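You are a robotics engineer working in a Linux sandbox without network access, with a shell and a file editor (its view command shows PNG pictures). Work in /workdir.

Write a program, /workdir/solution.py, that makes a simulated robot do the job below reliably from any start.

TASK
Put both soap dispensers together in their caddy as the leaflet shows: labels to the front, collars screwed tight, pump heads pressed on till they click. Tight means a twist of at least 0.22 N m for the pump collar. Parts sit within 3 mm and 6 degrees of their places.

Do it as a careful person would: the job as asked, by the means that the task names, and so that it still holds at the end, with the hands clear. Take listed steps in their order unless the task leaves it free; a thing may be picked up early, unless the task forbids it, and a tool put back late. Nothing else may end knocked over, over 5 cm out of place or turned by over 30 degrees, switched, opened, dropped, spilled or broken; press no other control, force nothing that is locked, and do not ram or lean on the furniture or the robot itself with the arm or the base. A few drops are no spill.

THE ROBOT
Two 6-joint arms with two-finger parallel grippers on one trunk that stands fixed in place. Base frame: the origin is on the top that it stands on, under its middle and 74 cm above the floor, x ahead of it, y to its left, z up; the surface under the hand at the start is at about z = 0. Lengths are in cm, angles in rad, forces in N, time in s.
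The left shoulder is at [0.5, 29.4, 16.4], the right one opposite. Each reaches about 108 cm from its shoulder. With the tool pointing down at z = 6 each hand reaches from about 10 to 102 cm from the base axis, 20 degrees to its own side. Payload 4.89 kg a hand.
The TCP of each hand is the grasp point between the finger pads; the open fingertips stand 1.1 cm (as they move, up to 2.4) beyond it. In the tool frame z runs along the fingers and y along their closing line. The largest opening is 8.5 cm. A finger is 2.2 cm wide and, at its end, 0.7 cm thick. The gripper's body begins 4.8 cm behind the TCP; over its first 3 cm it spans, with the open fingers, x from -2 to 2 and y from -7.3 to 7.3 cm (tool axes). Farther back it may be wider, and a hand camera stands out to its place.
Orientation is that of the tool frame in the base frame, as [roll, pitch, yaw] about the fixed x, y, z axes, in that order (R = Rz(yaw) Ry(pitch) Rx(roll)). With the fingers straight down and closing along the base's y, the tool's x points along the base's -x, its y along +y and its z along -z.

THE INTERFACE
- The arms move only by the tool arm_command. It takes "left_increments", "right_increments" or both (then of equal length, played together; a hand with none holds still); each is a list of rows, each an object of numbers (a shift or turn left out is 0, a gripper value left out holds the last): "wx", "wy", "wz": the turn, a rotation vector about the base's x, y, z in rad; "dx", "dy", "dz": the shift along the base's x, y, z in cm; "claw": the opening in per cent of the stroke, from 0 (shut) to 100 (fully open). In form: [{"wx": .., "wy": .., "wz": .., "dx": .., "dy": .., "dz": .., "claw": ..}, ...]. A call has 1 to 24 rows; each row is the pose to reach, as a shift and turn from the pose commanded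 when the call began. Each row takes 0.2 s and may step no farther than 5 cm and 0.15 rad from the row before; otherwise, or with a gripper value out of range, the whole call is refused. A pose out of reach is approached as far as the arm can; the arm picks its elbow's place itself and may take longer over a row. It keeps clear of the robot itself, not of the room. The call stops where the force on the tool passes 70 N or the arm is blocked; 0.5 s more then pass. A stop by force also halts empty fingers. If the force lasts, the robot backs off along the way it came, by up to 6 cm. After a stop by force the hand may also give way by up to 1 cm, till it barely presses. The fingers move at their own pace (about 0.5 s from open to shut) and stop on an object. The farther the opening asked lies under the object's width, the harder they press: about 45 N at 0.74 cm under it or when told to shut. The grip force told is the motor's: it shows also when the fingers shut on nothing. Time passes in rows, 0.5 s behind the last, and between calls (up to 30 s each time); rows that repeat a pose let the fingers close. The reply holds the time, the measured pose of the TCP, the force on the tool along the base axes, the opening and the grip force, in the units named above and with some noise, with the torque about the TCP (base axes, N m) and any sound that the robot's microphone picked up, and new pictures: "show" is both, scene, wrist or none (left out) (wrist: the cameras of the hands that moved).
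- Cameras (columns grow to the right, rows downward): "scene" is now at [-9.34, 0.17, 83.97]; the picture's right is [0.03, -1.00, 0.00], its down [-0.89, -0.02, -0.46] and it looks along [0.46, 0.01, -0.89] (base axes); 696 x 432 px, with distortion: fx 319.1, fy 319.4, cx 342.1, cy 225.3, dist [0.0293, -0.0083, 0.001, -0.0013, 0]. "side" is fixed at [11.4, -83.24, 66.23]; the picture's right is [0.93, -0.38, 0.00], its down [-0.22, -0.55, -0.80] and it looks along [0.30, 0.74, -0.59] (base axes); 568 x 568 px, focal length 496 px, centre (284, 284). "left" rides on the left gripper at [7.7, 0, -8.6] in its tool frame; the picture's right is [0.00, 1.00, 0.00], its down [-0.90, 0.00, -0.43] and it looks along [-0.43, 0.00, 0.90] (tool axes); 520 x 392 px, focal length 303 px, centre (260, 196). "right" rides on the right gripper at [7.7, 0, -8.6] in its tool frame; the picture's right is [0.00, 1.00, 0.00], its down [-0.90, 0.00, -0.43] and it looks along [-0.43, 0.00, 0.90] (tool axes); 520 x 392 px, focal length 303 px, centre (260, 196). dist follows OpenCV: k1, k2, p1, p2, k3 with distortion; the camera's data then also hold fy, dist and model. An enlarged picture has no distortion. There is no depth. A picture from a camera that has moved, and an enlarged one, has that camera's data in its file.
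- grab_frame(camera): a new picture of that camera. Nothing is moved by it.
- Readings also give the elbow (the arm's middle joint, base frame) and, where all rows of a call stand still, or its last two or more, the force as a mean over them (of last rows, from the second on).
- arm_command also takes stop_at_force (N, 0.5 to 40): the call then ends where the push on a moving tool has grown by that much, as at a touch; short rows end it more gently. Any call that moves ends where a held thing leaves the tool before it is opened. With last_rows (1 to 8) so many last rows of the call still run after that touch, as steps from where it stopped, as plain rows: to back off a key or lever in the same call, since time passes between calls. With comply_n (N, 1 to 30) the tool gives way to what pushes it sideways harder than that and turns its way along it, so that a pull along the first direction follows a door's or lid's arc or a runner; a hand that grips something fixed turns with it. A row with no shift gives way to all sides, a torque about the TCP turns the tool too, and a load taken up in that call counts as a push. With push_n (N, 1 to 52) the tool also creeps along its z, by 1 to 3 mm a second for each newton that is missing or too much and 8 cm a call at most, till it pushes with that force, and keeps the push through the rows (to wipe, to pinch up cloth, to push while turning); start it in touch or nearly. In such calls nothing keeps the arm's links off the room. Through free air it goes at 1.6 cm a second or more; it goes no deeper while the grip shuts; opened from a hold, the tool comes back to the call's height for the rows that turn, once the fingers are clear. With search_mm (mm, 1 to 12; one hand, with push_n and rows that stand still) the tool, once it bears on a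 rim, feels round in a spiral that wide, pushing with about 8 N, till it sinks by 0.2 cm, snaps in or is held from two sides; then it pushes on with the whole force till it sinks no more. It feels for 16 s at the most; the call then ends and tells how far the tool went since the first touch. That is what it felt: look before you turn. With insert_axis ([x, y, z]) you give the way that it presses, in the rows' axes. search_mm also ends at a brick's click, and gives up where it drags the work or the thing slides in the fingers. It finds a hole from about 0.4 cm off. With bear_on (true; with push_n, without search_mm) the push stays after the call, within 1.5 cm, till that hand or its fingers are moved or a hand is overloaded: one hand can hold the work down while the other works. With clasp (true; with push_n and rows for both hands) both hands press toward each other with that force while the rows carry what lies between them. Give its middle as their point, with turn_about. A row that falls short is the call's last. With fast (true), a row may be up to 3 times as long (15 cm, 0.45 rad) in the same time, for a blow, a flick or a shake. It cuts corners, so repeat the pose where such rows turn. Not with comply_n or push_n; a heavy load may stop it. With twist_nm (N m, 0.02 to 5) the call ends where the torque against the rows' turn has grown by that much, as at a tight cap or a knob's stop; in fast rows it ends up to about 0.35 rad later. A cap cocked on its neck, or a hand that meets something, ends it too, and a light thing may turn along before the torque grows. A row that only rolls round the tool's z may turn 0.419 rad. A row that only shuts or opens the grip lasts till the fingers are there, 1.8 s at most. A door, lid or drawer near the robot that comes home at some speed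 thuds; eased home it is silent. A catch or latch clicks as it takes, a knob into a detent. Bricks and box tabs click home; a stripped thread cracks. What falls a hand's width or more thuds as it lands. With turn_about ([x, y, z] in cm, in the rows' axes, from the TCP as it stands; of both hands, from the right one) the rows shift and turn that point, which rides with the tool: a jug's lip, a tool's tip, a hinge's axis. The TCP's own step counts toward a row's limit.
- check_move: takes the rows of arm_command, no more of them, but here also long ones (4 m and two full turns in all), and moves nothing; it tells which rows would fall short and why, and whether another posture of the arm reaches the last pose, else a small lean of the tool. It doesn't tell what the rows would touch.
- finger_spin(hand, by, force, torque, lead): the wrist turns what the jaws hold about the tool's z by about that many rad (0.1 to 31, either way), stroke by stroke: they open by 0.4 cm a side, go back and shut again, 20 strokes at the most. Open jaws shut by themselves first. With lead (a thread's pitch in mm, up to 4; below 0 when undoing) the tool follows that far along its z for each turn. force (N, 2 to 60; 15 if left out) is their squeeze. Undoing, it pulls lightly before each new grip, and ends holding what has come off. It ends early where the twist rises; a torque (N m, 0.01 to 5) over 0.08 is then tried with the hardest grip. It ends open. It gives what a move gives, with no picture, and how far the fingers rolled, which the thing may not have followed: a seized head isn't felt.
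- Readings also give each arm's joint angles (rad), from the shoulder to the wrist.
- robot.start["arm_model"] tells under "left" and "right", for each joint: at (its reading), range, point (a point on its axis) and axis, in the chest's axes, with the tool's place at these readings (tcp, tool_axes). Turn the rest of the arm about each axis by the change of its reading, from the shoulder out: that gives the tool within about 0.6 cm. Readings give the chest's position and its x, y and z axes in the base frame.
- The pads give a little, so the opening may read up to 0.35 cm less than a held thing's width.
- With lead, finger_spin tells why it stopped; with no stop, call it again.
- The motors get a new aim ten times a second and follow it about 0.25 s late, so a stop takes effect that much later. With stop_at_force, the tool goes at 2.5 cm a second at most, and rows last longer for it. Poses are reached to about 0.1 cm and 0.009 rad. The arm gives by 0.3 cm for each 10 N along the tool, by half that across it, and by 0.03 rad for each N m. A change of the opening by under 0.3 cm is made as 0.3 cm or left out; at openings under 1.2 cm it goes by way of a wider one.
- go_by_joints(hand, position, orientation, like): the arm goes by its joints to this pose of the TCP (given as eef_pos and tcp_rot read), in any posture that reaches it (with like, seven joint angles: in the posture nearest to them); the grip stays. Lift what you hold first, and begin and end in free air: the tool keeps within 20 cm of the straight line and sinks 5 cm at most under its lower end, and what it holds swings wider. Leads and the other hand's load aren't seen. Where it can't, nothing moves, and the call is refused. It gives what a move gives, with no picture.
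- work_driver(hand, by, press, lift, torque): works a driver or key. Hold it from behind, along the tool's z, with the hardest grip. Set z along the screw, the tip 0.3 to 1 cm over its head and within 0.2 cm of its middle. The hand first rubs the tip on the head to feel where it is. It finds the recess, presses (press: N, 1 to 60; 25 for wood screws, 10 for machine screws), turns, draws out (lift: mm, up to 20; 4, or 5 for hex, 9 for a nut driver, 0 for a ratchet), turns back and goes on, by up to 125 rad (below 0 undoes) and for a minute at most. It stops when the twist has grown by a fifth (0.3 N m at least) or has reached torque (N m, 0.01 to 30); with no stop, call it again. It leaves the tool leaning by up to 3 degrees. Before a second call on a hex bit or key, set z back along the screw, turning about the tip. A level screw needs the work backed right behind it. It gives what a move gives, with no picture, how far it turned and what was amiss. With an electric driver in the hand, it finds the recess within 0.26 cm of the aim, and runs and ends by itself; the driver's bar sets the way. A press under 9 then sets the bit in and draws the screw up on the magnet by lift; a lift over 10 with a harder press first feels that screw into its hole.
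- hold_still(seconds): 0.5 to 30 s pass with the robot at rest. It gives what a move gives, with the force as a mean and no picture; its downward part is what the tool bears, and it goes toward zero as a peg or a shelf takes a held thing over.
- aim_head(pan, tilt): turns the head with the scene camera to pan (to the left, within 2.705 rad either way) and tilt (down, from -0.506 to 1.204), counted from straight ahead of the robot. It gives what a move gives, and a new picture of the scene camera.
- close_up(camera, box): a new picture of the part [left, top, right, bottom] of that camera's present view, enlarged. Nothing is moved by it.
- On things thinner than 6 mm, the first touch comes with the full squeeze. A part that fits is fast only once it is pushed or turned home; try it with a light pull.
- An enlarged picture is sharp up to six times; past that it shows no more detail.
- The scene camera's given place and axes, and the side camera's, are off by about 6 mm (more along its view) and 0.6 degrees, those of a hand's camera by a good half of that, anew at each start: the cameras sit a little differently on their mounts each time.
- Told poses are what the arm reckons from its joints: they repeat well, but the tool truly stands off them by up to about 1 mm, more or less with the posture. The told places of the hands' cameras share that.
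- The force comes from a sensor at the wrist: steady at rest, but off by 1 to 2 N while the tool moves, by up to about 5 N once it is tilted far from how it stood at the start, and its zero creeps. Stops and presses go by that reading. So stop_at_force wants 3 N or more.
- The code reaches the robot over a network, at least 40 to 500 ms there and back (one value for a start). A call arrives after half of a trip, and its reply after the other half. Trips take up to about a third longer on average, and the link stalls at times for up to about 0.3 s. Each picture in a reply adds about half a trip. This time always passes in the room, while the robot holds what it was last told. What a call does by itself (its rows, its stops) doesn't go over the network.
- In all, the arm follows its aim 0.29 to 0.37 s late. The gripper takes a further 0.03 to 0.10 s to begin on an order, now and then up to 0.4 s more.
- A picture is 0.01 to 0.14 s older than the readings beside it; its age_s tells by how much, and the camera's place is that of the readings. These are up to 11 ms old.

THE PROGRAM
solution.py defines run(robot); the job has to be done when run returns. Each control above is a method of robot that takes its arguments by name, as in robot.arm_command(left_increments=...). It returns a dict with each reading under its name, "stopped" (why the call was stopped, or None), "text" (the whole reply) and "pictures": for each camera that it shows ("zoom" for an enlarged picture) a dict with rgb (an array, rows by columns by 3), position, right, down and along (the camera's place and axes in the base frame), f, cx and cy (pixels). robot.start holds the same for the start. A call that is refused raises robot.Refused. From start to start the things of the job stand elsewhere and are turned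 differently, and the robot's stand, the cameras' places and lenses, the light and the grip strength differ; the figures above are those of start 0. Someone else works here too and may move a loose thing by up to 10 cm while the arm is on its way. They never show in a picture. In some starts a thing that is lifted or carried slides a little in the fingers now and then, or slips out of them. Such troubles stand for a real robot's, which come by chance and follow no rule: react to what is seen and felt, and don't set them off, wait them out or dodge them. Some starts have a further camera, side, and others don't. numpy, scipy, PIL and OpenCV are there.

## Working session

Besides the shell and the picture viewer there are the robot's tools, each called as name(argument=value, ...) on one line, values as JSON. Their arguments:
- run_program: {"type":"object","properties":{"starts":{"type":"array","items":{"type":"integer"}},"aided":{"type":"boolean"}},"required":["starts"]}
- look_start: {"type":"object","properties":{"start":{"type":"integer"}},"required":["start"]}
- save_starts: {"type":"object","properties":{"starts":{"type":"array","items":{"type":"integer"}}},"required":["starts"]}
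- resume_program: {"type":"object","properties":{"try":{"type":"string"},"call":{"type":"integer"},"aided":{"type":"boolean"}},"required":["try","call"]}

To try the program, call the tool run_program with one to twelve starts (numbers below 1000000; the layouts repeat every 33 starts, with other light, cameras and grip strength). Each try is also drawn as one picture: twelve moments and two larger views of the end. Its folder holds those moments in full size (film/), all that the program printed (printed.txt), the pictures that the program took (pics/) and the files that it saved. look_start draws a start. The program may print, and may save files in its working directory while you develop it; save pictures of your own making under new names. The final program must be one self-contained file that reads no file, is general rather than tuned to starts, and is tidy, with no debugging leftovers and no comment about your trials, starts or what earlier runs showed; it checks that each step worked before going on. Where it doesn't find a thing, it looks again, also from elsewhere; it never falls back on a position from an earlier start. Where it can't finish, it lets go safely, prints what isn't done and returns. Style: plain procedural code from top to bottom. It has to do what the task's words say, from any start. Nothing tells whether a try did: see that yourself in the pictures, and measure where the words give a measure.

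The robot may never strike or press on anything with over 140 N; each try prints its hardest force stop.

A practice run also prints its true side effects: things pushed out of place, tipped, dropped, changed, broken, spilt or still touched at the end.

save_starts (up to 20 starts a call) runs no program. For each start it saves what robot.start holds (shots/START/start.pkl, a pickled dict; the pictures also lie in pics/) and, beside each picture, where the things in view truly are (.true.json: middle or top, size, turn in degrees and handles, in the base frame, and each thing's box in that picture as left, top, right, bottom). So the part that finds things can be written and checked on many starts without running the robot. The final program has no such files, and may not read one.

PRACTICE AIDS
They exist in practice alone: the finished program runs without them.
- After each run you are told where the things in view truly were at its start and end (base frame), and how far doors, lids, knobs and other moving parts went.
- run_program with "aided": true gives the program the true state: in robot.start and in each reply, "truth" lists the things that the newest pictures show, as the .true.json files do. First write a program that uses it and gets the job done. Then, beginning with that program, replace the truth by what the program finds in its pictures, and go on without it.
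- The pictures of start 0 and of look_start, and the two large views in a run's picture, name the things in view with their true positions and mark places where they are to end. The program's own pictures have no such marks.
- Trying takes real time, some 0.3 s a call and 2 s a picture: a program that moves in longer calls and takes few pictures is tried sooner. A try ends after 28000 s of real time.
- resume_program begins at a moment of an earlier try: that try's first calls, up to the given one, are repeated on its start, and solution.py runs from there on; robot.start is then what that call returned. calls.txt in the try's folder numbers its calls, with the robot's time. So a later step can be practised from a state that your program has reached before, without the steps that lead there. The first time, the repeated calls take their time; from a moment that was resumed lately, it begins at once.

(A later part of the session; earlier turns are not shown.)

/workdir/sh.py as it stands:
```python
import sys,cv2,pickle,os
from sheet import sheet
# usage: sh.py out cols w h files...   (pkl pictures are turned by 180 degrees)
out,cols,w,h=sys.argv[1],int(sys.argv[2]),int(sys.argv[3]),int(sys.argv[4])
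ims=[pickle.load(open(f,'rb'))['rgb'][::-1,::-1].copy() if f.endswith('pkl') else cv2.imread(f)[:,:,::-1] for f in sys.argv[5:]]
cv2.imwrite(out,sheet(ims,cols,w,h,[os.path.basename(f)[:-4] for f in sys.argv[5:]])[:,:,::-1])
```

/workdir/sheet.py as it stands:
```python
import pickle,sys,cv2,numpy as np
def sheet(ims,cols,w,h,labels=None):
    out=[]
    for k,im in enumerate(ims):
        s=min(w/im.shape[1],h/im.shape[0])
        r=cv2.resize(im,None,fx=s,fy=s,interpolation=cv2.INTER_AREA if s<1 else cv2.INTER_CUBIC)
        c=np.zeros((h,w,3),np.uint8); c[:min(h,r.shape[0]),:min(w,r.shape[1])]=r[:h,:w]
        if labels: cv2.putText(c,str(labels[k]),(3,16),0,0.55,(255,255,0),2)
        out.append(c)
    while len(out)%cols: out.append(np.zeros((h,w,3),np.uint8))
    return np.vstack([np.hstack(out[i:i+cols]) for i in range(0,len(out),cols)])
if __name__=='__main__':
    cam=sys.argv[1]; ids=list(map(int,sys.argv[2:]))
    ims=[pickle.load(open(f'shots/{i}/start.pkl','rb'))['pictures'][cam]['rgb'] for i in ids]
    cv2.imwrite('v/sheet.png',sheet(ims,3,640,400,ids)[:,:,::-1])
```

run_program(starts=[132,133,134,135,136,137,138,139,140,141,142,143], aided=true)

```text
start 132: the program ran to its end; ended at 106 s after 85 calls; force stops 0; side effects: none; picture: runs/013_start132/film.png
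truly, at the start (base frame, cm): soap caddy middle [31.6, -1.8, 1.8], turned -76.0 degrees; hand soap bottle middle [26.4, 8.6, 5.3], turned 103.0 degrees; neck seal middle [30.4, 34.0, 1.4], turned -135.0 degrees; pump insert middle [43.5, -20.5, 8.1], turned -90.0 degrees; stem sleeve middle [17.2, 4.9, 0.6], turned -58.0 degrees; dish soap bottle middle [43.7, 41.1, 6.1], turned -130.0 degrees; neck seal middle [26.9, 24.2, 1.4], turned 69.0 degrees; pump insert middle [43.5, -29.5, 8.1], turned -90.0 degrees; stem sleeve middle [20.7, -25.7, 0.6], turned 8.0 degrees; pump collar middle [28.0, -17.0, 2.0], turned -90.0 degrees; pump head middle [34.6, -20.5, 2.1], turned -90.0 degrees; pump collar middle [28.0, -33.0, 2.0], turned -90.0 degrees; pump head middle [34.6, -29.5, 2.1], turned -90.0 degrees; leaflet middle [58.3, 0.0, 13.3], turned -93.0 degrees; pump board middle [36.0, -25.0, 5.7], turned -90.0 degrees; napkin middle [37.2, -53.3, 2.7], its own corners [[41.1, -53.1, 0.6], [45.0, -59.4, 2.5], [28.7, -66.2, 0.7], [29.4, -41.4, 4.4]], 36% lying open
truly, at the end (base frame, cm): soap caddy middle [31.6, -1.8, 1.8], turned -76.0 degrees; hand soap bottle middle [26.4, 8.6, 5.3], turned 103.0 degrees; neck seal middle [30.4, 34.0, 1.4], turned -135.0 degrees; pump insert middle [43.5, -20.5, 8.1], turned -90.0 degrees; stem sleeve middle [17.2, 4.9, 0.6], turned -58.0 degrees; dish soap bottle middle [43.7, 41.1, 6.1], turned -130.0 degrees; neck seal middle [26.9, 24.2, 1.4], turned 69.0 degrees; pump insert middle [43.5, -29.5, 8.1], turned -90.0 degrees; stem sleeve middle [20.7, -25.7, 0.6], turned 8.0 degrees; pump collar middle [28.0, -17.0, 2.0], turned -90.0 degrees; pump head middle [34.6, -20.5, 2.1], turned -90.0 degrees; pump collar middle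 [28.0, -33.0, 2.0], turned -90.0 degrees; pump head middle [34.6, -29.5, 2.1], turned -90.0 degrees; pump board middle [36.0, -25.0, 5.7], turned -90.0 degrees; napkin middle [37.2, -53.3, 2.7], its own corners [[41.1, -53.1, 0.6], [45.0, -59.4, 2.5], [28.7, -66.2, 0.7], [29.4, -41.4, 4.4]], 36% lying open; linen basket middle [37.0, -55.5, 3.3], turned -90.0 degrees

start 133: the program ran to its end; ended at 108 s after 86 calls; force stops 0; side effects: none; picture: runs/013_start133/film.png
truly, at the start (base frame, cm): soap caddy middle [34.0, 10.0, 1.8], turned -90.0 degrees; hand soap bottle middle [19.6, 5.2, 5.7], turned -55.0 degrees; neck seal middle [43.2, 38.1, 0.9], turned 110.0 degrees; pump insert middle [43.5, -10.5, 8.1], turned -90.0 degrees; stem sleeve middle [20.1, -2.7, 0.6], turned 57.0 degrees; dish soap bottle middle [34.3, 25.9, 6.7], turned -7.0 degrees; neck seal middle [44.6, 14.6, 0.4], turned 87.0 degrees; pump insert middle [43.5, -19.5, 8.1], turned -90.0 degrees; stem sleeve middle [33.0, -2.4, 0.6], turned -60.0 degrees; pump collar middle [28.0, -7.0, 2.0], turned -90.0 degrees; pump head middle [34.6, -10.5, 2.1], turned -90.0 degrees; pump collar middle [26.8, -22.2, 2.0], turned -109.0 degrees; pump head middle [34.6, -19.5, 2.1], turned -90.0 degrees; leaflet middle [59.8, 8.0, 13.3], turned -93.0 degrees; pump board middle [36.0, -15.0, 5.7], turned -90.0 degrees; napkin middle [37.2, -43.3, 2.7], its own corners [[41.1, -43.1, 0.6], [45.0, -49.4, 2.5], [28.7, -56.2, 0.7], [29.4, -31.4, 4.4]], 36% lying open
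truly, at the end (base frame, cm): soap caddy middle [34.0, 10.0, 1.8], turned -90.0 degrees; hand soap bottle middle [19.6, 5.2, 5.7], turned -55.0 degrees; neck seal middle [43.2, 38.1, 0.9], turned 110.0 degrees; pump insert middle [43.5, -10.5, 8.1], turned -90.0 degrees; stem sleeve middle [20.1, -2.7, 0.6], turned 57.0 degrees; dish soap bottle middle [34.3, 25.9, 6.7], turned -7.0 degrees; neck seal middle [44.6, 14.6, 0.4], turned 87.0 degrees; pump insert middle [43.5, -19.5, 8.1], turned -90.0 degrees; stem sleeve middle [33.0, -2.4, 0.6], turned -60.0 degrees; pump collar middle [28.0, -7.0, 2.0], turned -90.0 degrees; pump head middle [34.6, -10.5, 2.1], turned -90.0 degrees; pump collar middle [26.8, -22.2, 2.0], turned -109.0 degrees; pump head middle [34.6, -19.5, 2.1], turned -90.0 degrees; pump board middle [36.0, -15.0, 5.7], turned -90.0 degrees; napkin middle [37.2, -43.3, 2.7], its own corners [[41.1, -43.1, 0.6], [45.0, -49.4, 2.5], [28.7, -56.2, 0.7], [29.4, -31.4, 4.4]], 36% lying open; linen basket middle [37.0, -45.5, 3.3], turned -90.0 degrees

start 134: the program ran to its end; ended at 105 s after 86 calls; force stops 0; side effects: none; picture: runs/013_start134/film.png
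truly, at the start (base frame, cm): soap caddy middle [34.0, 10.0, 1.8], turned -90.0 degrees; hand soap bottle middle [40.4, 51.0, 6.1], turned 62.0 degrees; neck seal middle [20.1, 31.5, 0.4], turned 143.0 degrees; pump insert middle [43.5, -10.5, 8.1], turned -90.0 degrees; stem sleeve middle [24.6, 5.2, 0.6], turned -50.0 degrees; dish soap bottle middle [21.3, 19.1, 5.7], turned 124.0 degrees; neck seal middle [44.1, 6.8, 0.4], turned 46.0 degrees; pump insert middle [43.5, -19.5, 8.1], turned -90.0 degrees; stem sleeve middle [20.8, 3.8, 0.6], turned 33.0 degrees; pump collar middle [28.0, -7.0, 2.0], turned -90.0 degrees; pump head middle [34.7, -10.5, 2.1], turned -90.0 degrees; pump collar middle [29.3, -24.4, 2.0], turned 6.0 degrees; pump head middle [34.7, -19.5, 2.1], turned -90.0 degrees; leaflet middle [60.8, 7.7, 13.3], turned -81.0 degrees; napkin middle [37.3, -43.3, 2.7], its own corners [[41.1, -43.1, 0.6], [45.0, -49.4, 2.5], [28.7, -56.2, 0.7], [29.4, -31.4, 4.4]], 36% lying open; linen basket middle [37.0, -45.5, 3.3], turned -90.0 degrees
truly, at the end (base frame, cm): soap caddy middle [34.0, 10.0, 1.8], turned -90.0 degrees; hand soap bottle middle [40.4, 51.0, 6.1], turned 62.0 degrees; neck seal middle [20.1, 31.5, 0.4], turned 143.0 degrees; pump insert middle [43.5, -10.5, 8.1], turned -90.0 degrees; stem sleeve middle [24.6, 5.2, 0.6], turned -50.0 degrees; dish soap bottle middle [21.3, 19.1, 5.7], turned 124.0 degrees; neck seal middle [44.1, 6.8, 0.4], turned 46.0 degrees; pump insert middle [43.5, -19.5, 8.1], turned -90.0 degrees; stem sleeve middle [20.8, 3.8, 0.6], turned 33.0 degrees; pump collar middle [28.0, -7.0, 2.0], turned -90.0 degrees; pump head middle [34.7, -10.5, 2.1], turned -90.0 degrees; pump collar middle [29.3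, -24.4, 2.0], turned 6.0 degrees; pump head middle [34.7, -19.5, 2.1], turned -90.0 degrees; pump board middle [36.0, -15.0, 5.7], turned -90.0 degrees; napkin middle [37.3, -43.3, 2.7], its own corners [[41.1, -43.1, 0.6], [45.0, -49.4, 2.5], [28.7, -56.2, 0.7], [29.4, -31.4, 4.4]], 36% lying open; bottle board middle [34.6, 36.6, 0.7], turned -86.0 degrees

start 135: the program ran to its end; ended at 113 s after 86 calls; force stops 0; side effects: none; picture: runs/013_start135/film.png
truly, at the start (base frame, cm): soap caddy middle [35.5, 14.4, 1.8], turned -102.0 degrees; neck seal middle [23.3, 22.6, 0.4], turned 36.0 degrees; pump insert middle [42.5, -5.6, 8.1], turned -91.0 degrees; stem sleeve middle [24.2, 17.1, 0.6], turned -30.0 degrees; dish soap bottle middle [33.0, 32.6, 6.7], turned 76.0 degrees; neck seal middle [22.8, 7.6, 0.4], turned 170.0 degrees; pump insert middle [42.2, -14.6, 8.1], turned -91.0 degrees; stem sleeve middle [26.3, -25.5, 0.6], turned 177.0 degrees; pump collar middle [27.0, -1.7, 2.0], turned -91.0 degrees; pump head middle [33.6, -5.4, 2.1], turned -91.0 degrees; pump collar middle [26.7, -17.7, 2.0], turned -91.0 degrees; pump head middle [33.4, -14.4, 2.1], turned -91.0 degrees; leaflet middle [58.0, 13.6, 13.3], turned -91.0 degrees; bottle board middle [33.1, 38.9, 0.7], turned -104.0 degrees; pump board middle [34.8, -9.9, 5.7], turned -91.0 degrees; napkin middle [37.2, -38.3, 2.7], its own corners [[41.1, -38.1, 0.6], [45.0, -44.4, 2.5], [28.7, -51.2, 0.7], [29.4, -26.4, 4.4]], 36% lying open
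truly, at the end (base frame, cm): soap caddy middle [35.5, 14.4, 1.8], turned -102.0 degrees; hand soap bottle middle [19.9, 40.8, 5.7], turned -94.0 degrees; neck seal middle [23.3, 22.6, 0.4], turned 36.0 degrees; pump insert middle [42.5, -5.6, 8.1], turned -91.0 degrees; stem sleeve middle [24.2, 17.1, 0.6], turned -30.0 degrees; dish soap bottle middle [33.0, 32.6, 6.7], turned 76.0 degrees; neck seal middle [22.8, 7.6, 0.4], turned 170.0 degrees; pump insert middle [42.2, -14.6, 8.1], turned -91.0 degrees; stem sleeve middle [26.3, -25.5, 0.6], turned 177.0 degrees; pump collar middle [27.0, -1.7, 2.0], turned -91.0 degrees; pump head middle [33.6, -5.4, 2.1], turned -91.0 degrees; pump collar middle [26.7, -17.7, 2.0], turned -91.0 degrees; pump head middle [33.4, -14.4, 2.1], turned -91.0 degrees; pump board middle [34.8, -9.9, 5.7], turned -91.0 degrees; napkin middle [37.2, -38.3, 2.7], its own corners [[41.1, -38.1, 0.6], [45.0, -44.4, 2.5], [28.7, -51.2, 0.7], [29.4, -26.4, 4.4]], 36% lying open; bottle board middle [33.1, 38.9, 0.7], turned -104.0 degrees

start 136: the program ran to its end; ended at 99 s after 86 calls; force stops 0; side effects: none; picture: runs/013_start136/film.png
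truly, at the start (base frame, cm): soap caddy middle [34.5, -2.6, 1.8], turned -90.0 degrees; hand soap bottle middle [21.7, 28.4, 5.7], turned 177.0 degrees; neck seal middle [25.0, 15.0, 0.9], turned 147.0 degrees; pump insert middle [43.5, -20.5, 8.1], turned -90.0 degrees; stem sleeve middle [37.2, -15.0, 1.6], turned -20.0 degrees; dish soap bottle middle [38.5, 31.8, 6.7], turned -51.0 degrees; neck seal middle [39.2, 23.8, 1.4], turned -169.0 degrees; pump insert middle [43.5, -29.5, 8.1], turned -90.0 degrees; stem sleeve middle [45.3, -3.2, 0.6], turned 5.0 degrees; pump collar middle [26.9, -16.1, 2.0], turned 42.0 degrees; pump head middle [34.6, -20.5, 2.1], turned -90.0 degrees; pump collar middle [28.0, -33.0, 2.0], turned -90.0 degrees; pump head middle [34.6, -29.5, 2.1], turned -90.0 degrees; leaflet middle [59.4, -1.1, 13.3], turned -85.0 degrees; napkin middle [37.2, -53.3, 2.7], its own corners [[41.1, -53.1, 0.6], [45.0, -59.4, 2.5], [28.7, -66.2, 0.7], [29.4, -41.4, 4.4]], 36% lying open; pump board middle [36.0, -25.0, 5.7], turned -90.0 degrees
truly, at the end (base frame, cm): soap caddy middle [34.5, -2.6, 1.8], turned -90.0 degrees; hand soap bottle middle [21.7, 28.4, 5.7], turned 177.0 degrees; neck seal middle [25.0, 15.0, 0.9], turned 147.0 degrees; pump insert middle [43.5, -20.5, 8.1], turned -90.0 degrees; stem sleeve middle [37.2, -15.0, 1.6], turned -20.0 degrees; dish soap bottle middle [38.5, 31.8, 6.7], turned -51.0 degrees; neck seal middle [39.2, 23.8, 1.4], turned -169.0 degrees; pump insert middle [43.5, -29.5, 8.1], turned -90.0 degrees; stem sleeve middle [45.3, -3.2, 0.6], turned 5.0 degrees; pump collar middle [26.9, -16.1, 2.0], turned 42.0 degrees; pump head middle [34.6, -20.5, 2.1], turned -90.0 degrees; pump collar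 middle [28.0, -33.0, 2.0], turned -90.0 degrees; pump head middle [34.6, -29.5, 2.1], turned -90.0 degrees; pump board middle [36.0, -25.0, 5.7], turned -90.0 degrees; napkin middle [37.2, -53.3, 2.7], its own corners [[41.1, -53.1, 0.6], [45.0, -59.4, 2.5], [28.7, -66.2, 0.7], [29.4, -41.4, 4.4]], 36% lying open; linen basket middle [37.0, -55.5, 3.3], turned -90.0 degrees

start 137: the program ran to its end; ended at 114 s after 86 calls; force stops 0; side effects: none; picture: runs/013_start137/film.png
truly, at the start (base frame, cm): soap caddy middle [32.9, 13.5, 1.8], turned -108.0 degrees; hand soap bottle middle [21.8, 58.2, 2.7], turned 91.0 degrees; neck seal middle [29.0, 40.5, 1.4], turned 88.0 degrees; pump insert middle [43.5, -5.5, 8.1], turned -90.0 degrees; stem sleeve middle [21.0, -18.5, 0.6], turned -82.0 degrees; dish soap bottle middle [19.6, 40.0, 6.1], turned 143.0 degrees; neck seal middle [42.8, 24.6, 0.4], turned -3.0 degrees; pump insert middle [43.5, -14.5, 8.1], turned -90.0 degrees; stem sleeve middle [19.4, 6.7, 0.6], turned 151.0 degrees; pump collar middle [28.0, -2.0, 2.0], turned -90.0 degrees; pump head middle [34.6, -5.5, 2.1], turned -90.0 degrees; pump collar middle [28.0, -18.0, 2.0], turned -90.0 degrees; pump head middle [34.6, -14.5, 2.1], turned -90.0 degrees; leaflet middle [57.8, 14.2, 13.3], turned -92.0 degrees; pump board middle [36.0, -10.0, 5.7], turned -90.0 degrees; napkin middle [37.2, -38.3, 2.7], its own corners [[41.1, -38.1, 0.6], [45.0, -44.4, 2.5], [28.7, -51.2, 0.7], [29.4, -26.4, 4.4]], 36% lying open
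truly, at the end (base frame, cm): soap caddy middle [32.9, 13.5, 1.8], turned -108.0 degrees; hand soap bottle middle [21.8, 58.2, 2.7], turned 91.0 degrees; neck seal middle [29.0, 40.5, 1.4], turned 88.0 degrees; pump insert middle [43.5, -5.5, 8.1], turned -90.0 degrees; stem sleeve middle [21.0, -18.5, 0.6], turned -82.0 degrees; dish soap bottle middle [19.6, 40.0, 6.1], turned 143.0 degrees; neck seal middle [42.8, 24.6, 0.4], turned -3.0 degrees; pump insert middle [43.5, -14.5, 8.1], turned -90.0 degrees; stem sleeve middle [19.4, 6.7, 0.6], turned 151.0 degrees; pump collar middle [28.0, -2.0, 2.0], turned -90.0 degrees; pump head middle [34.6, -5.5, 2.1], turned -90.0 degrees; pump collar middle [28.0, -18.0, 2.0], turned -90.0 degrees; pump head middle [34.6, -14.5, 2.1], turned -90.0 degrees; pump board middle [36.0, -10.0, 5.7], turned -90.0 degrees; napkin middle [37.2, -38.3, 2.7], its own corners [[41.1, -38.1, 0.6], [45.0, -44.4, 2.5], [28.7, -51.2, 0.7], [29.4, -26.4, 4.4]], 36% lying open; bottle board middle [32.8, 40.6, 0.7], turned -83.0 degrees

start 138: the program ran to its end; ended at 97 s after 86 calls; force stops 0; side effects: none; picture: runs/013_start138/film.png
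truly, at the start (base frame, cm): soap caddy middle [35.1, 19.9, 1.8], turned -89.0 degrees; hand soap bottle middle [24.6, 15.8, 5.7], turned 69.0 degrees; neck seal middle [45.8, 52.2, 0.9], turned -143.0 degrees; pump insert middle [41.3, 0.9, 8.1], turned -89.0 degrees; stem sleeve middle [25.8, -8.4, 1.6], turned -72.0 degrees; dish soap bottle middle [36.9, 52.6, 6.7], turned 31.0 degrees; neck seal middle [18.4, 24.0, 0.4], turned -68.0 degrees; pump insert middle [41.5, -8.1, 8.1], turned -89.0 degrees; stem sleeve middle [37.7, 3.9, 1.6], turned -67.0 degrees; pump collar middle [25.7, 4.1, 2.0], turned -89.0 degrees; pump head middle [32.4, 0.7, 2.1], turned -89.0 degrees; pump collar middle [25.2, -12.9, 2.0], turned 171.0 degrees; pump head middle [32.6, -8.3, 2.1], turned -89.0 degrees; leaflet middle [57.3, 20.7, 13.3], turned -89.0 degrees; bottle board middle [35.0, 44.0, 0.7], turned -90.0 degrees; pump board middle [33.9, -3.8, 5.7], turned -89.0 degrees
truly, at the end (base frame, cm): soap caddy middle [35.1, 19.9, 1.8], turned -89.0 degrees; hand soap bottle middle [24.6, 15.8, 5.7], turned 69.0 degrees; neck seal middle [45.8, 52.2, 0.9], turned -143.0 degrees; pump insert middle [41.3, 0.9, 8.1], turned -89.0 degrees; stem sleeve middle [25.8, -8.4, 1.6], turned -72.0 degrees; dish soap bottle middle [36.9, 52.6, 6.7], turned 31.0 degrees; neck seal middle [18.4, 24.0, 0.4], turned -68.0 degrees; pump insert middle [41.5, -8.1, 8.1], turned -89.0 degrees; stem sleeve middle [37.7, 3.9, 1.6], turned -67.0 degrees; pump collar middle [25.7, 4.1, 2.0], turned -89.0 degrees; pump head middle [32.4, 0.7, 2.1], turned -89.0 degrees; pump collar middle [25.2, -12.9, 2.0], turned 171.0 degrees; pump head middle [32.6, -8.3, 2.1], turned -89.0 degrees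; pump board middle [33.9, -3.8, 5.7], turned -89.0 degrees; bottle board middle [35.0, 44.0, 0.7], turned -90.0 degrees; leaflet middle [57.3, 20.7, 13.3], turned -89.0 degrees

start 139: the program ran to its end; ended at 102 s after 86 calls; force stops 0; side effects: none; picture: runs/013_start139/film.png
truly, at the start (base frame, cm): soap caddy middle [36.3, 10.5, 1.8], turned -74.0 degrees; hand soap bottle middle [22.8, 16.1, 5.7], turned 125.0 degrees; neck seal middle [39.9, 36.3, 1.4], turned -15.0 degrees; pump insert middle [43.5, -10.5, 8.1], turned -90.0 degrees; stem sleeve middle [22.1, -7.1, 0.6], turned -106.0 degrees; dish soap bottle middle [42.9, 46.1, 5.7], turned 137.0 degrees; neck seal middle [20.2, 25.8, 0.4], turned 103.0 degrees; pump insert middle [43.5, -19.5, 8.1], turned -90.0 degrees; stem sleeve middle [23.0, 5.9, 0.6], turned -84.0 degrees; pump collar middle [28.0, -7.0, 2.0], turned -90.0 degrees; pump head middle [35.0, -11.6, 2.1], turned 98.0 degrees; pump collar middle [28.0, -23.0, 2.0], turned -90.0 degrees; pump head middle [34.6, -19.5, 2.1], turned -90.0 degrees; leaflet middle [58.1, 10.6, 13.3], turned -89.0 degrees; pump board middle [36.0, -15.0, 5.7], turned -90.0 degrees; napkin middle [37.2, -43.3, 2.7], its own corners [[41.1, -43.1, 0.6], [45.0, -49.4, 2.5], [28.7, -56.2, 0.7], [29.4, -31.4, 4.4]], 36% lying open
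truly, at the end (base frame, cm): soap caddy middle [36.3, 10.5, 1.8], turned -74.0 degrees; hand soap bottle middle [22.8, 16.1, 5.7], turned 125.0 degrees; neck seal middle [39.9, 36.3, 1.4], turned -15.0 degrees; pump insert middle [43.5, -10.5, 8.1], turned -90.0 degrees; stem sleeve middle [22.1, -7.1, 0.6], turned -106.0 degrees; dish soap bottle middle [42.9, 46.1, 5.7], turned 137.0 degrees; neck seal middle [20.2, 25.8, 0.4], turned 103.0 degrees; pump insert middle [43.5, -19.5, 8.1], turned -90.0 degrees; stem sleeve middle [23.0, 5.9, 0.6], turned -84.0 degrees; pump collar middle [28.0, -7.0, 2.0], turned -90.0 degrees; pump head middle [35.0, -11.6, 2.1], turned 98.0 degrees; pump collar middle [28.0, -23.0, 2.0], turned -90.0 degrees; pump head middle [34.6, -19.5, 2.1], turned -90.0 degrees; pump board middle [36.0, -15.0, 5.7], turned -90.0 degrees; napkin middle [37.2, -43.3, 2.7], its own corners [[41.1, -43.1, 0.6], [45.0, -49.4, 2.5], [28.7, -56.2, 0.7], [29.4, -31.4, 4.4]], 36% lying open; bottle board middle [35.3, 32.6, 0.7], turned -92.0 degrees

start 140: the program ran to its end; ended at 103 s after 86 calls; force stops 0; side effects: none; picture: runs/013_start140/film.png
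truly, at the start (base frame, cm): soap caddy middle [35.6, 9.3, 1.8], turned -72.0 degrees; hand soap bottle middle [15.2, 27.6, 2.7], turned -91.0 degrees; neck seal middle [16.9, 13.9, 0.4], turned -179.0 degrees; pump insert middle [43.5, -10.5, 8.1], turned -90.0 degrees; stem sleeve middle [50.7, -14.3, 0.6], turned -161.0 degrees; dish soap bottle middle [20.6, 43.0, 5.7], turned -73.0 degrees; neck seal middle [24.8, 3.1, 0.4], turned 137.0 degrees; pump insert middle [43.5, -19.5, 8.1], turned -90.0 degrees; stem sleeve middle [39.5, -9.0, 1.6], turned 179.0 degrees; pump collar middle [28.0, -7.0, 2.0], turned -90.0 degrees; pump head middle [34.6, -10.5, 2.1], turned -90.0 degrees; pump collar middle [28.0, -23.0, 2.0], turned -90.0 degrees; pump head middle [34.6, -19.5, 2.1], turned -90.0 degrees; leaflet middle [57.0, 10.0, 13.3], turned -90.0 degrees; pump board middle [36.0, -15.0, 5.7], turned -90.0 degrees; bottle board middle [33.6, 32.4, 0.7], turned -93.0 degrees
truly, at the end (base frame, cm): soap caddy middle [35.6, 9.3, 1.8], turned -72.0 degrees; hand soap bottle middle [15.2, 27.6, 2.7], turned -91.0 degrees; neck seal middle [16.9, 13.9, 0.4], turned -179.0 degrees; pump insert middle [43.5, -10.5, 8.1], turned -90.0 degrees; stem sleeve middle [50.7, -14.3, 0.6], turned -161.0 degrees; dish soap bottle middle [20.6, 43.0, 5.7], turned -73.0 degrees; neck seal middle [24.8, 3.1, 0.4], turned 137.0 degrees; pump insert middle [43.5, -19.5, 8.1], turned -90.0 degrees; stem sleeve middle [39.5, -9.0, 1.6], turned 179.0 degrees; pump collar middle [28.0, -7.0, 2.0], turned -90.0 degrees; pump head middle [34.6, -10.5, 2.1], turned -90.0 degrees; pump collar middle [28.0, -23.0, 2.0], turned -90.0 degrees; pump head middle [34.6, -19.5, 2.1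], turned -90.0 degrees; pump board middle [36.0, -15.0, 5.7], turned -90.0 degrees; napkin middle [37.2, -43.3, 2.7], its own corners [[41.1, -43.1, 0.6], [45.0, -49.4, 2.5], [28.7, -56.2, 0.7], [29.4, -31.4, 4.4]], 36% lying open; linen basket middle [37.0, -45.5, 3.3], turned -90.0 degrees

start 141: the program ran to its end; ended at 121 s after 86 calls; force stops 0; side effects: none; picture: runs/013_start141/film.png
truly, at the start (base frame, cm): soap caddy middle [33.4, 0.4, 1.8], turned -83.0 degrees; hand soap bottle middle [22.7, 41.9, 2.7], turned 16.0 degrees; neck seal middle [20.7, 20.2, 0.4], turned -2.0 degrees; pump insert middle [43.5, -20.5, 8.1], turned -90.0 degrees; stem sleeve middle [22.2, -15.8, 0.6], turned -17.0 degrees; dish soap bottle middle [34.8, 20.1, 6.7], turned 9.0 degrees; neck seal middle [54.0, 26.4, 0.4], turned 83.0 degrees; pump insert middle [43.5, -29.5, 8.1], turned -90.0 degrees; stem sleeve middle [21.9, -5.1, 0.6], turned 57.0 degrees; pump collar middle [29.5, -15.8, 2.0], turned -14.0 degrees; pump head middle [34.6, -20.5, 2.1], turned -90.0 degrees; pump collar middle [28.0, -33.0, 2.0], turned -90.0 degrees; pump head middle [34.6, -29.5, 2.1], turned -90.0 degrees; leaflet middle [59.4, 0.5, 13.3], turned -87.0 degrees; bottle board middle [35.0, 24.0, 0.7], turned -90.0 degrees; napkin middle [37.2, -53.3, 2.7], its own corners [[41.1, -53.1, 0.6], [45.0, -59.4, 2.5], [28.7, -66.2, 0.7], [29.4, -41.4, 4.4]], 36% lying open
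truly, at the end (base frame, cm): soap caddy middle [33.4, 0.4, 1.8], turned -83.0 degrees; hand soap bottle middle [22.7, 41.9, 2.7], turned 16.0 degrees; neck seal middle [20.7, 20.2, 0.4], turned -2.0 degrees; pump insert middle [43.5, -20.5, 8.1], turned -90.0 degrees; stem sleeve middle [22.2, -15.8, 0.6], turned -17.0 degrees; dish soap bottle middle [34.8, 20.1, 6.7], turned 9.0 degrees; neck seal middle [54.0, 26.4, 0.4], turned 83.0 degrees; pump insert middle [43.5, -29.5, 8.1], turned -90.0 degrees; stem sleeve middle [21.9, -5.1, 0.6], turned 57.0 degrees; pump collar middle [29.5, -15.8, 2.0], turned -14.0 degrees; pump head middle [34.6, -20.5, 2.1], turned -90.0 degrees; pump collar middle [28.0, -33.0, 2.0], turned -90.0 degrees; pump head middle [34.6, -29.5, 2.1], turned -90.0 degrees; pump board middle [36.0, -25.0, 5.7], turned -90.0 degrees; napkin middle [37.2, -53.3, 2.7], its own corners [[41.1, -53.1, 0.6], [45.0, -59.4, 2.5], [28.7, -66.2, 0.7], [29.4, -41.4, 4.4]], 36% lying open; linen basket middle [37.0, -55.5, 3.3], turned -90.0 degrees

start 142: the program ran to its end; ended at 115 s after 86 calls; force stops 0; side effects: none; picture: runs/013_start142/film.png
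truly, at the start (base frame, cm): soap caddy middle [28.5, -4.4, 1.8], turned -79.0 degrees; hand soap bottle middle [15.4, 17.7, 5.7], turned -144.0 degrees; neck seal middle [29.1, 22.4, 1.4], turned -69.0 degrees; pump insert middle [38.5, -25.5, 8.1], turned -90.0 degrees; stem sleeve middle [39.5, -15.0, 0.6], turned 7.0 degrees; dish soap bottle middle [32.2, 14.3, 6.7], turned -120.0 degrees; neck seal middle [26.0, 37.9, 0.4], turned -98.0 degrees; pump insert middle [38.5, -34.5, 8.1], turned -90.0 degrees; stem sleeve middle [15.8, -13.2, 0.6], turned 83.0 degrees; pump collar middle [22.3, -20.5, 2.0], turned -100.0 degrees; pump head middle [29.7, -25.5, 2.1], turned -90.0 degrees; pump collar middle [23.0, -38.0, 2.0], turned -90.0 degrees; pump head middle [29.7, -34.5, 2.1], turned -90.0 degrees; leaflet middle [53.7, -7.4, 13.3], turned -92.0 degrees; pump board middle [31.0, -30.0, 5.7], turned -90.0 degrees; napkin middle [32.3, -58.3, 2.7], its own corners [[36.1, -58.1, 0.6], [40.0, -64.4, 2.5], [23.7, -71.2, 0.7], [24.4, -46.4, 4.4]], 36% lying open
truly, at the end (base frame, cm): soap caddy middle [28.5, -4.4, 1.8], turned -79.0 degrees; hand soap bottle middle [15.4, 17.7, 5.7], turned -144.0 degrees; neck seal middle [29.1, 22.4, 1.4], turned -69.0 degrees; pump insert middle [38.5, -25.5, 8.1], turned -90.0 degrees; stem sleeve middle [39.5, -15.0, 0.6], turned 7.0 degrees; dish soap bottle middle [32.2, 14.3, 6.7], turned -120.0 degrees; neck seal middle [26.0, 37.9, 0.4], turned -98.0 degrees; pump insert middle [38.5, -34.5, 8.1], turned -90.0 degrees; stem sleeve middle [15.8, -13.2, 0.6], turned 83.0 degrees; pump collar middle [22.3, -20.5, 2.0], turned -100.0 degrees; pump head middle [29.7, -25.5, 2.1], turned -90.0 degrees; pump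 collar middle [23.0, -38.0, 2.0], turned -90.0 degrees; pump head middle [29.7, -34.5, 2.1], turned -90.0 degrees; pump board middle [31.0, -30.0, 5.7], turned -90.0 degrees; napkin middle [32.3, -58.3, 2.7], its own corners [[36.1, -58.1, 0.6], [40.0, -64.4, 2.5], [23.7, -71.2, 0.7], [24.4, -46.4, 4.4]], 36% lying open; linen basket middle [32.0, -60.5, 3.3], turned -90.0 degrees

start 143: the program ran to its end; ended at 96 s after 86 calls; force stops 0; side effects: none; picture: runs/013_start143/film.png
truly, at the start (base frame, cm): soap caddy middle [32.4, 18.2, 1.8], turned -88.0 degrees; hand soap bottle middle [32.4, 32.2, 6.4], turned 44.0 degrees; neck seal middle [21.4, 32.8, 0.4], turned -36.0 degrees; pump insert middle [42.4, -0.4, 8.1], turned -89.0 degrees; stem sleeve middle [24.4, 19.2, 0.6], turned -3.0 degrees; dish soap bottle middle [20.4, 45.0, 5.7], turned -12.0 degrees; neck seal middle [38.0, 62.3, 0.4], turned 167.0 degrees; pump insert middle [42.6, -9.4, 8.1], turned -89.0 degrees; stem sleeve middle [19.1, 17.0, 0.6], turned -111.0 degrees; pump collar middle [25.5, 0.9, 2.0], turned -3.0 degrees; pump head middle [34.9, -0.6, 2.1], turned -22.0 degrees; pump collar middle [27.2, -13.2, 2.0], turned -89.0 degrees; pump head middle [33.8, -9.5, 2.1], turned -89.0 degrees; leaflet middle [60.7, 20.2, 13.3], turned -100.0 degrees; bottle board middle [35.0, 44.0, 0.7], turned -90.0 degrees; pump board middle [35.0, -5.0, 5.7], turned -89.0 degrees
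truly, at the end (base frame, cm): soap caddy middle [32.4, 18.2, 1.8], turned -88.0 degrees; hand soap bottle middle [32.4, 32.2, 6.4], turned 44.0 degrees; neck seal middle [21.4, 32.8, 0.4], turned -36.0 degrees; pump insert middle [42.4, -0.4, 8.1], turned -89.0 degrees; stem sleeve middle [24.4, 19.2, 0.6], turned -3.0 degrees; dish soap bottle middle [20.4, 45.0, 5.7], turned -12.0 degrees; neck seal middle [38.0, 62.3, 0.4], turned 167.0 degrees; pump insert middle [42.6, -9.4, 8.1], turned -89.0 degrees; stem sleeve middle [19.1, 17.0, 0.6], turned -111.0 degrees; pump collar middle [25.5, 0.9, 2.0], turned -3.0 degrees; pump head middle [34.9, -0.6, 2.1], turned -22.0 degrees; pump collar middle [27.2, -13.2, 2.0], turned -89.0 degrees; pump head middle [33.8, -9.5, 2.1], turned -89.0 degrees; pump board middle [35.0, -5.0, 5.7], turned -89.0 degrees; bottle board middle [35.0, 44.0, 0.7], turned -90.0 degrees; napkin middle [37.3, -33.3, 2.7], its own corners [[41.1, -33.1, 0.6], [45.0, -39.4, 2.5], [28.7, -46.2, 0.7], [29.4, -21.4, 4.4]], 36% lying open
```

```bash
cd /workdir
cat runs/013_start132/log.txt; grep -h -E "SHORT|posture|\|" runs/013*/log.txt | cut -c1-250 | head; python sh.py v/a.png 5 390 294 runs/013_start137/[skf]_*.pkl runs/013_start137/c_bottle*.pkl
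```

```text
left 0 [0.154 0.351 1.143 0.712 1.766 0.391]
left 1 [0.372 0.021 1.51  0.885 1.623 0.482]
left 2 [0.471 0.251 1.243 1.031 1.393 0.44 ]
right 0 [ 0.374 -0.012  1.534  1.107  1.414  0.344]
right 1 [0.031 0.07  1.45  1.007 1.553 0.024]
```

View /workdir/v/a.png

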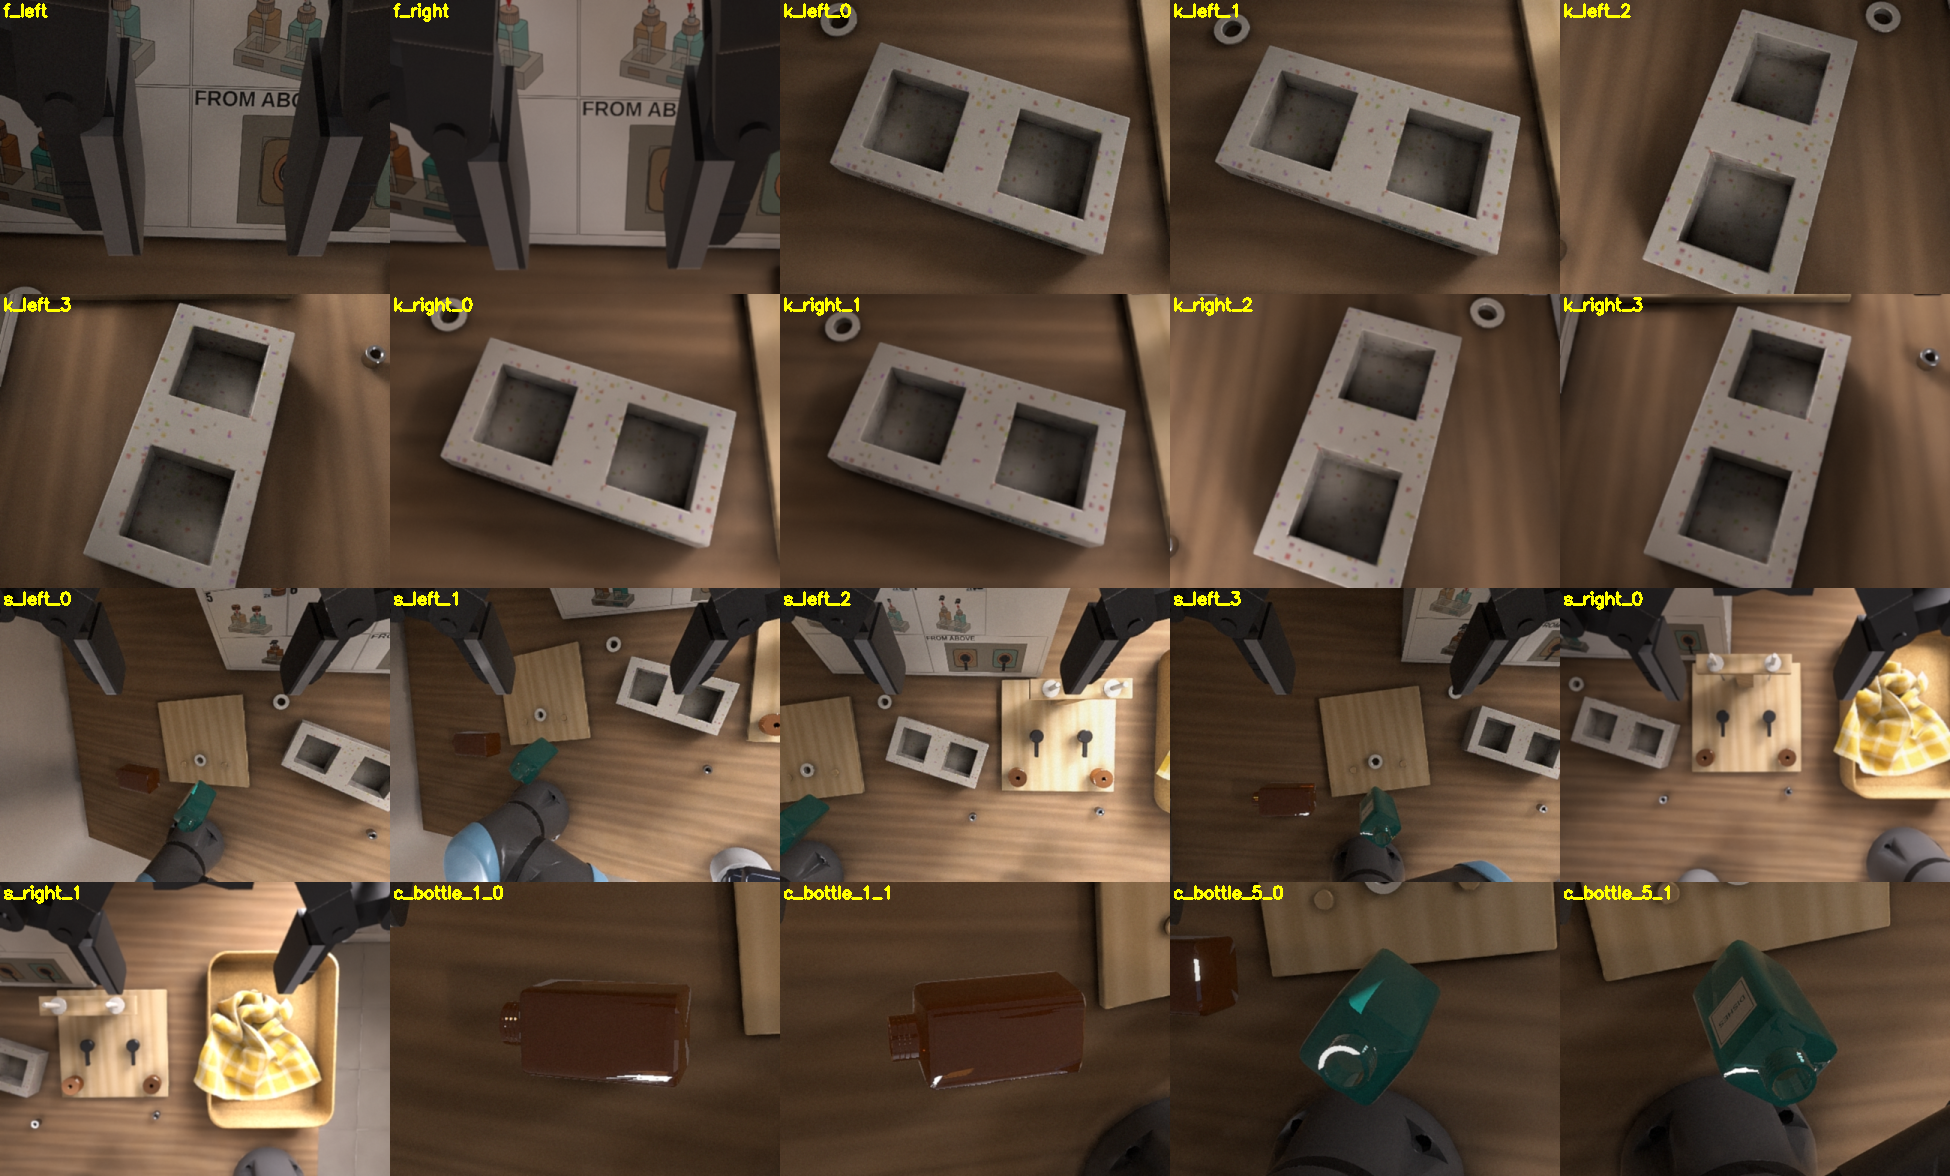

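```bash
cd /workdir && cat > cv1.py <<'EOF'
from kin import *
from sheet import sheet
ims=[]
for st,n in ((137,'s_left_1'),(132,'s_left_1'),(140,'s_left_1'),(141,'s_left_0'),(143,'s_right_0')):
    p=pickle.load(open(f'runs/013_start{st}/{n}.pkl','rb')); I=cv2.GaussianBlur(p['rgb'].astype('f4'),(0,0),1.0)[::-1,::-1]
    L=np.log(I+6); u=L[...,0]-L[...,1]; v=L[...,1]-L[...,2]
    cm=lambda a,s:cv2.applyColorMap(np.clip((a-np.median(a))*s+128,0,255).astype('u1'),cv2.COLORMAP_TURBO)[:,:,::-1]
    ims+=[(255*(I/255)**.6).astype('u1'),cm(u,280),cm(v,280),cm(L.mean(2),70)]
cv2.imwrite('v/a.png',sheet(ims,4,480,362)[:,:,::-1])
EOF
python cv1.py
```

```text
(no output)
```

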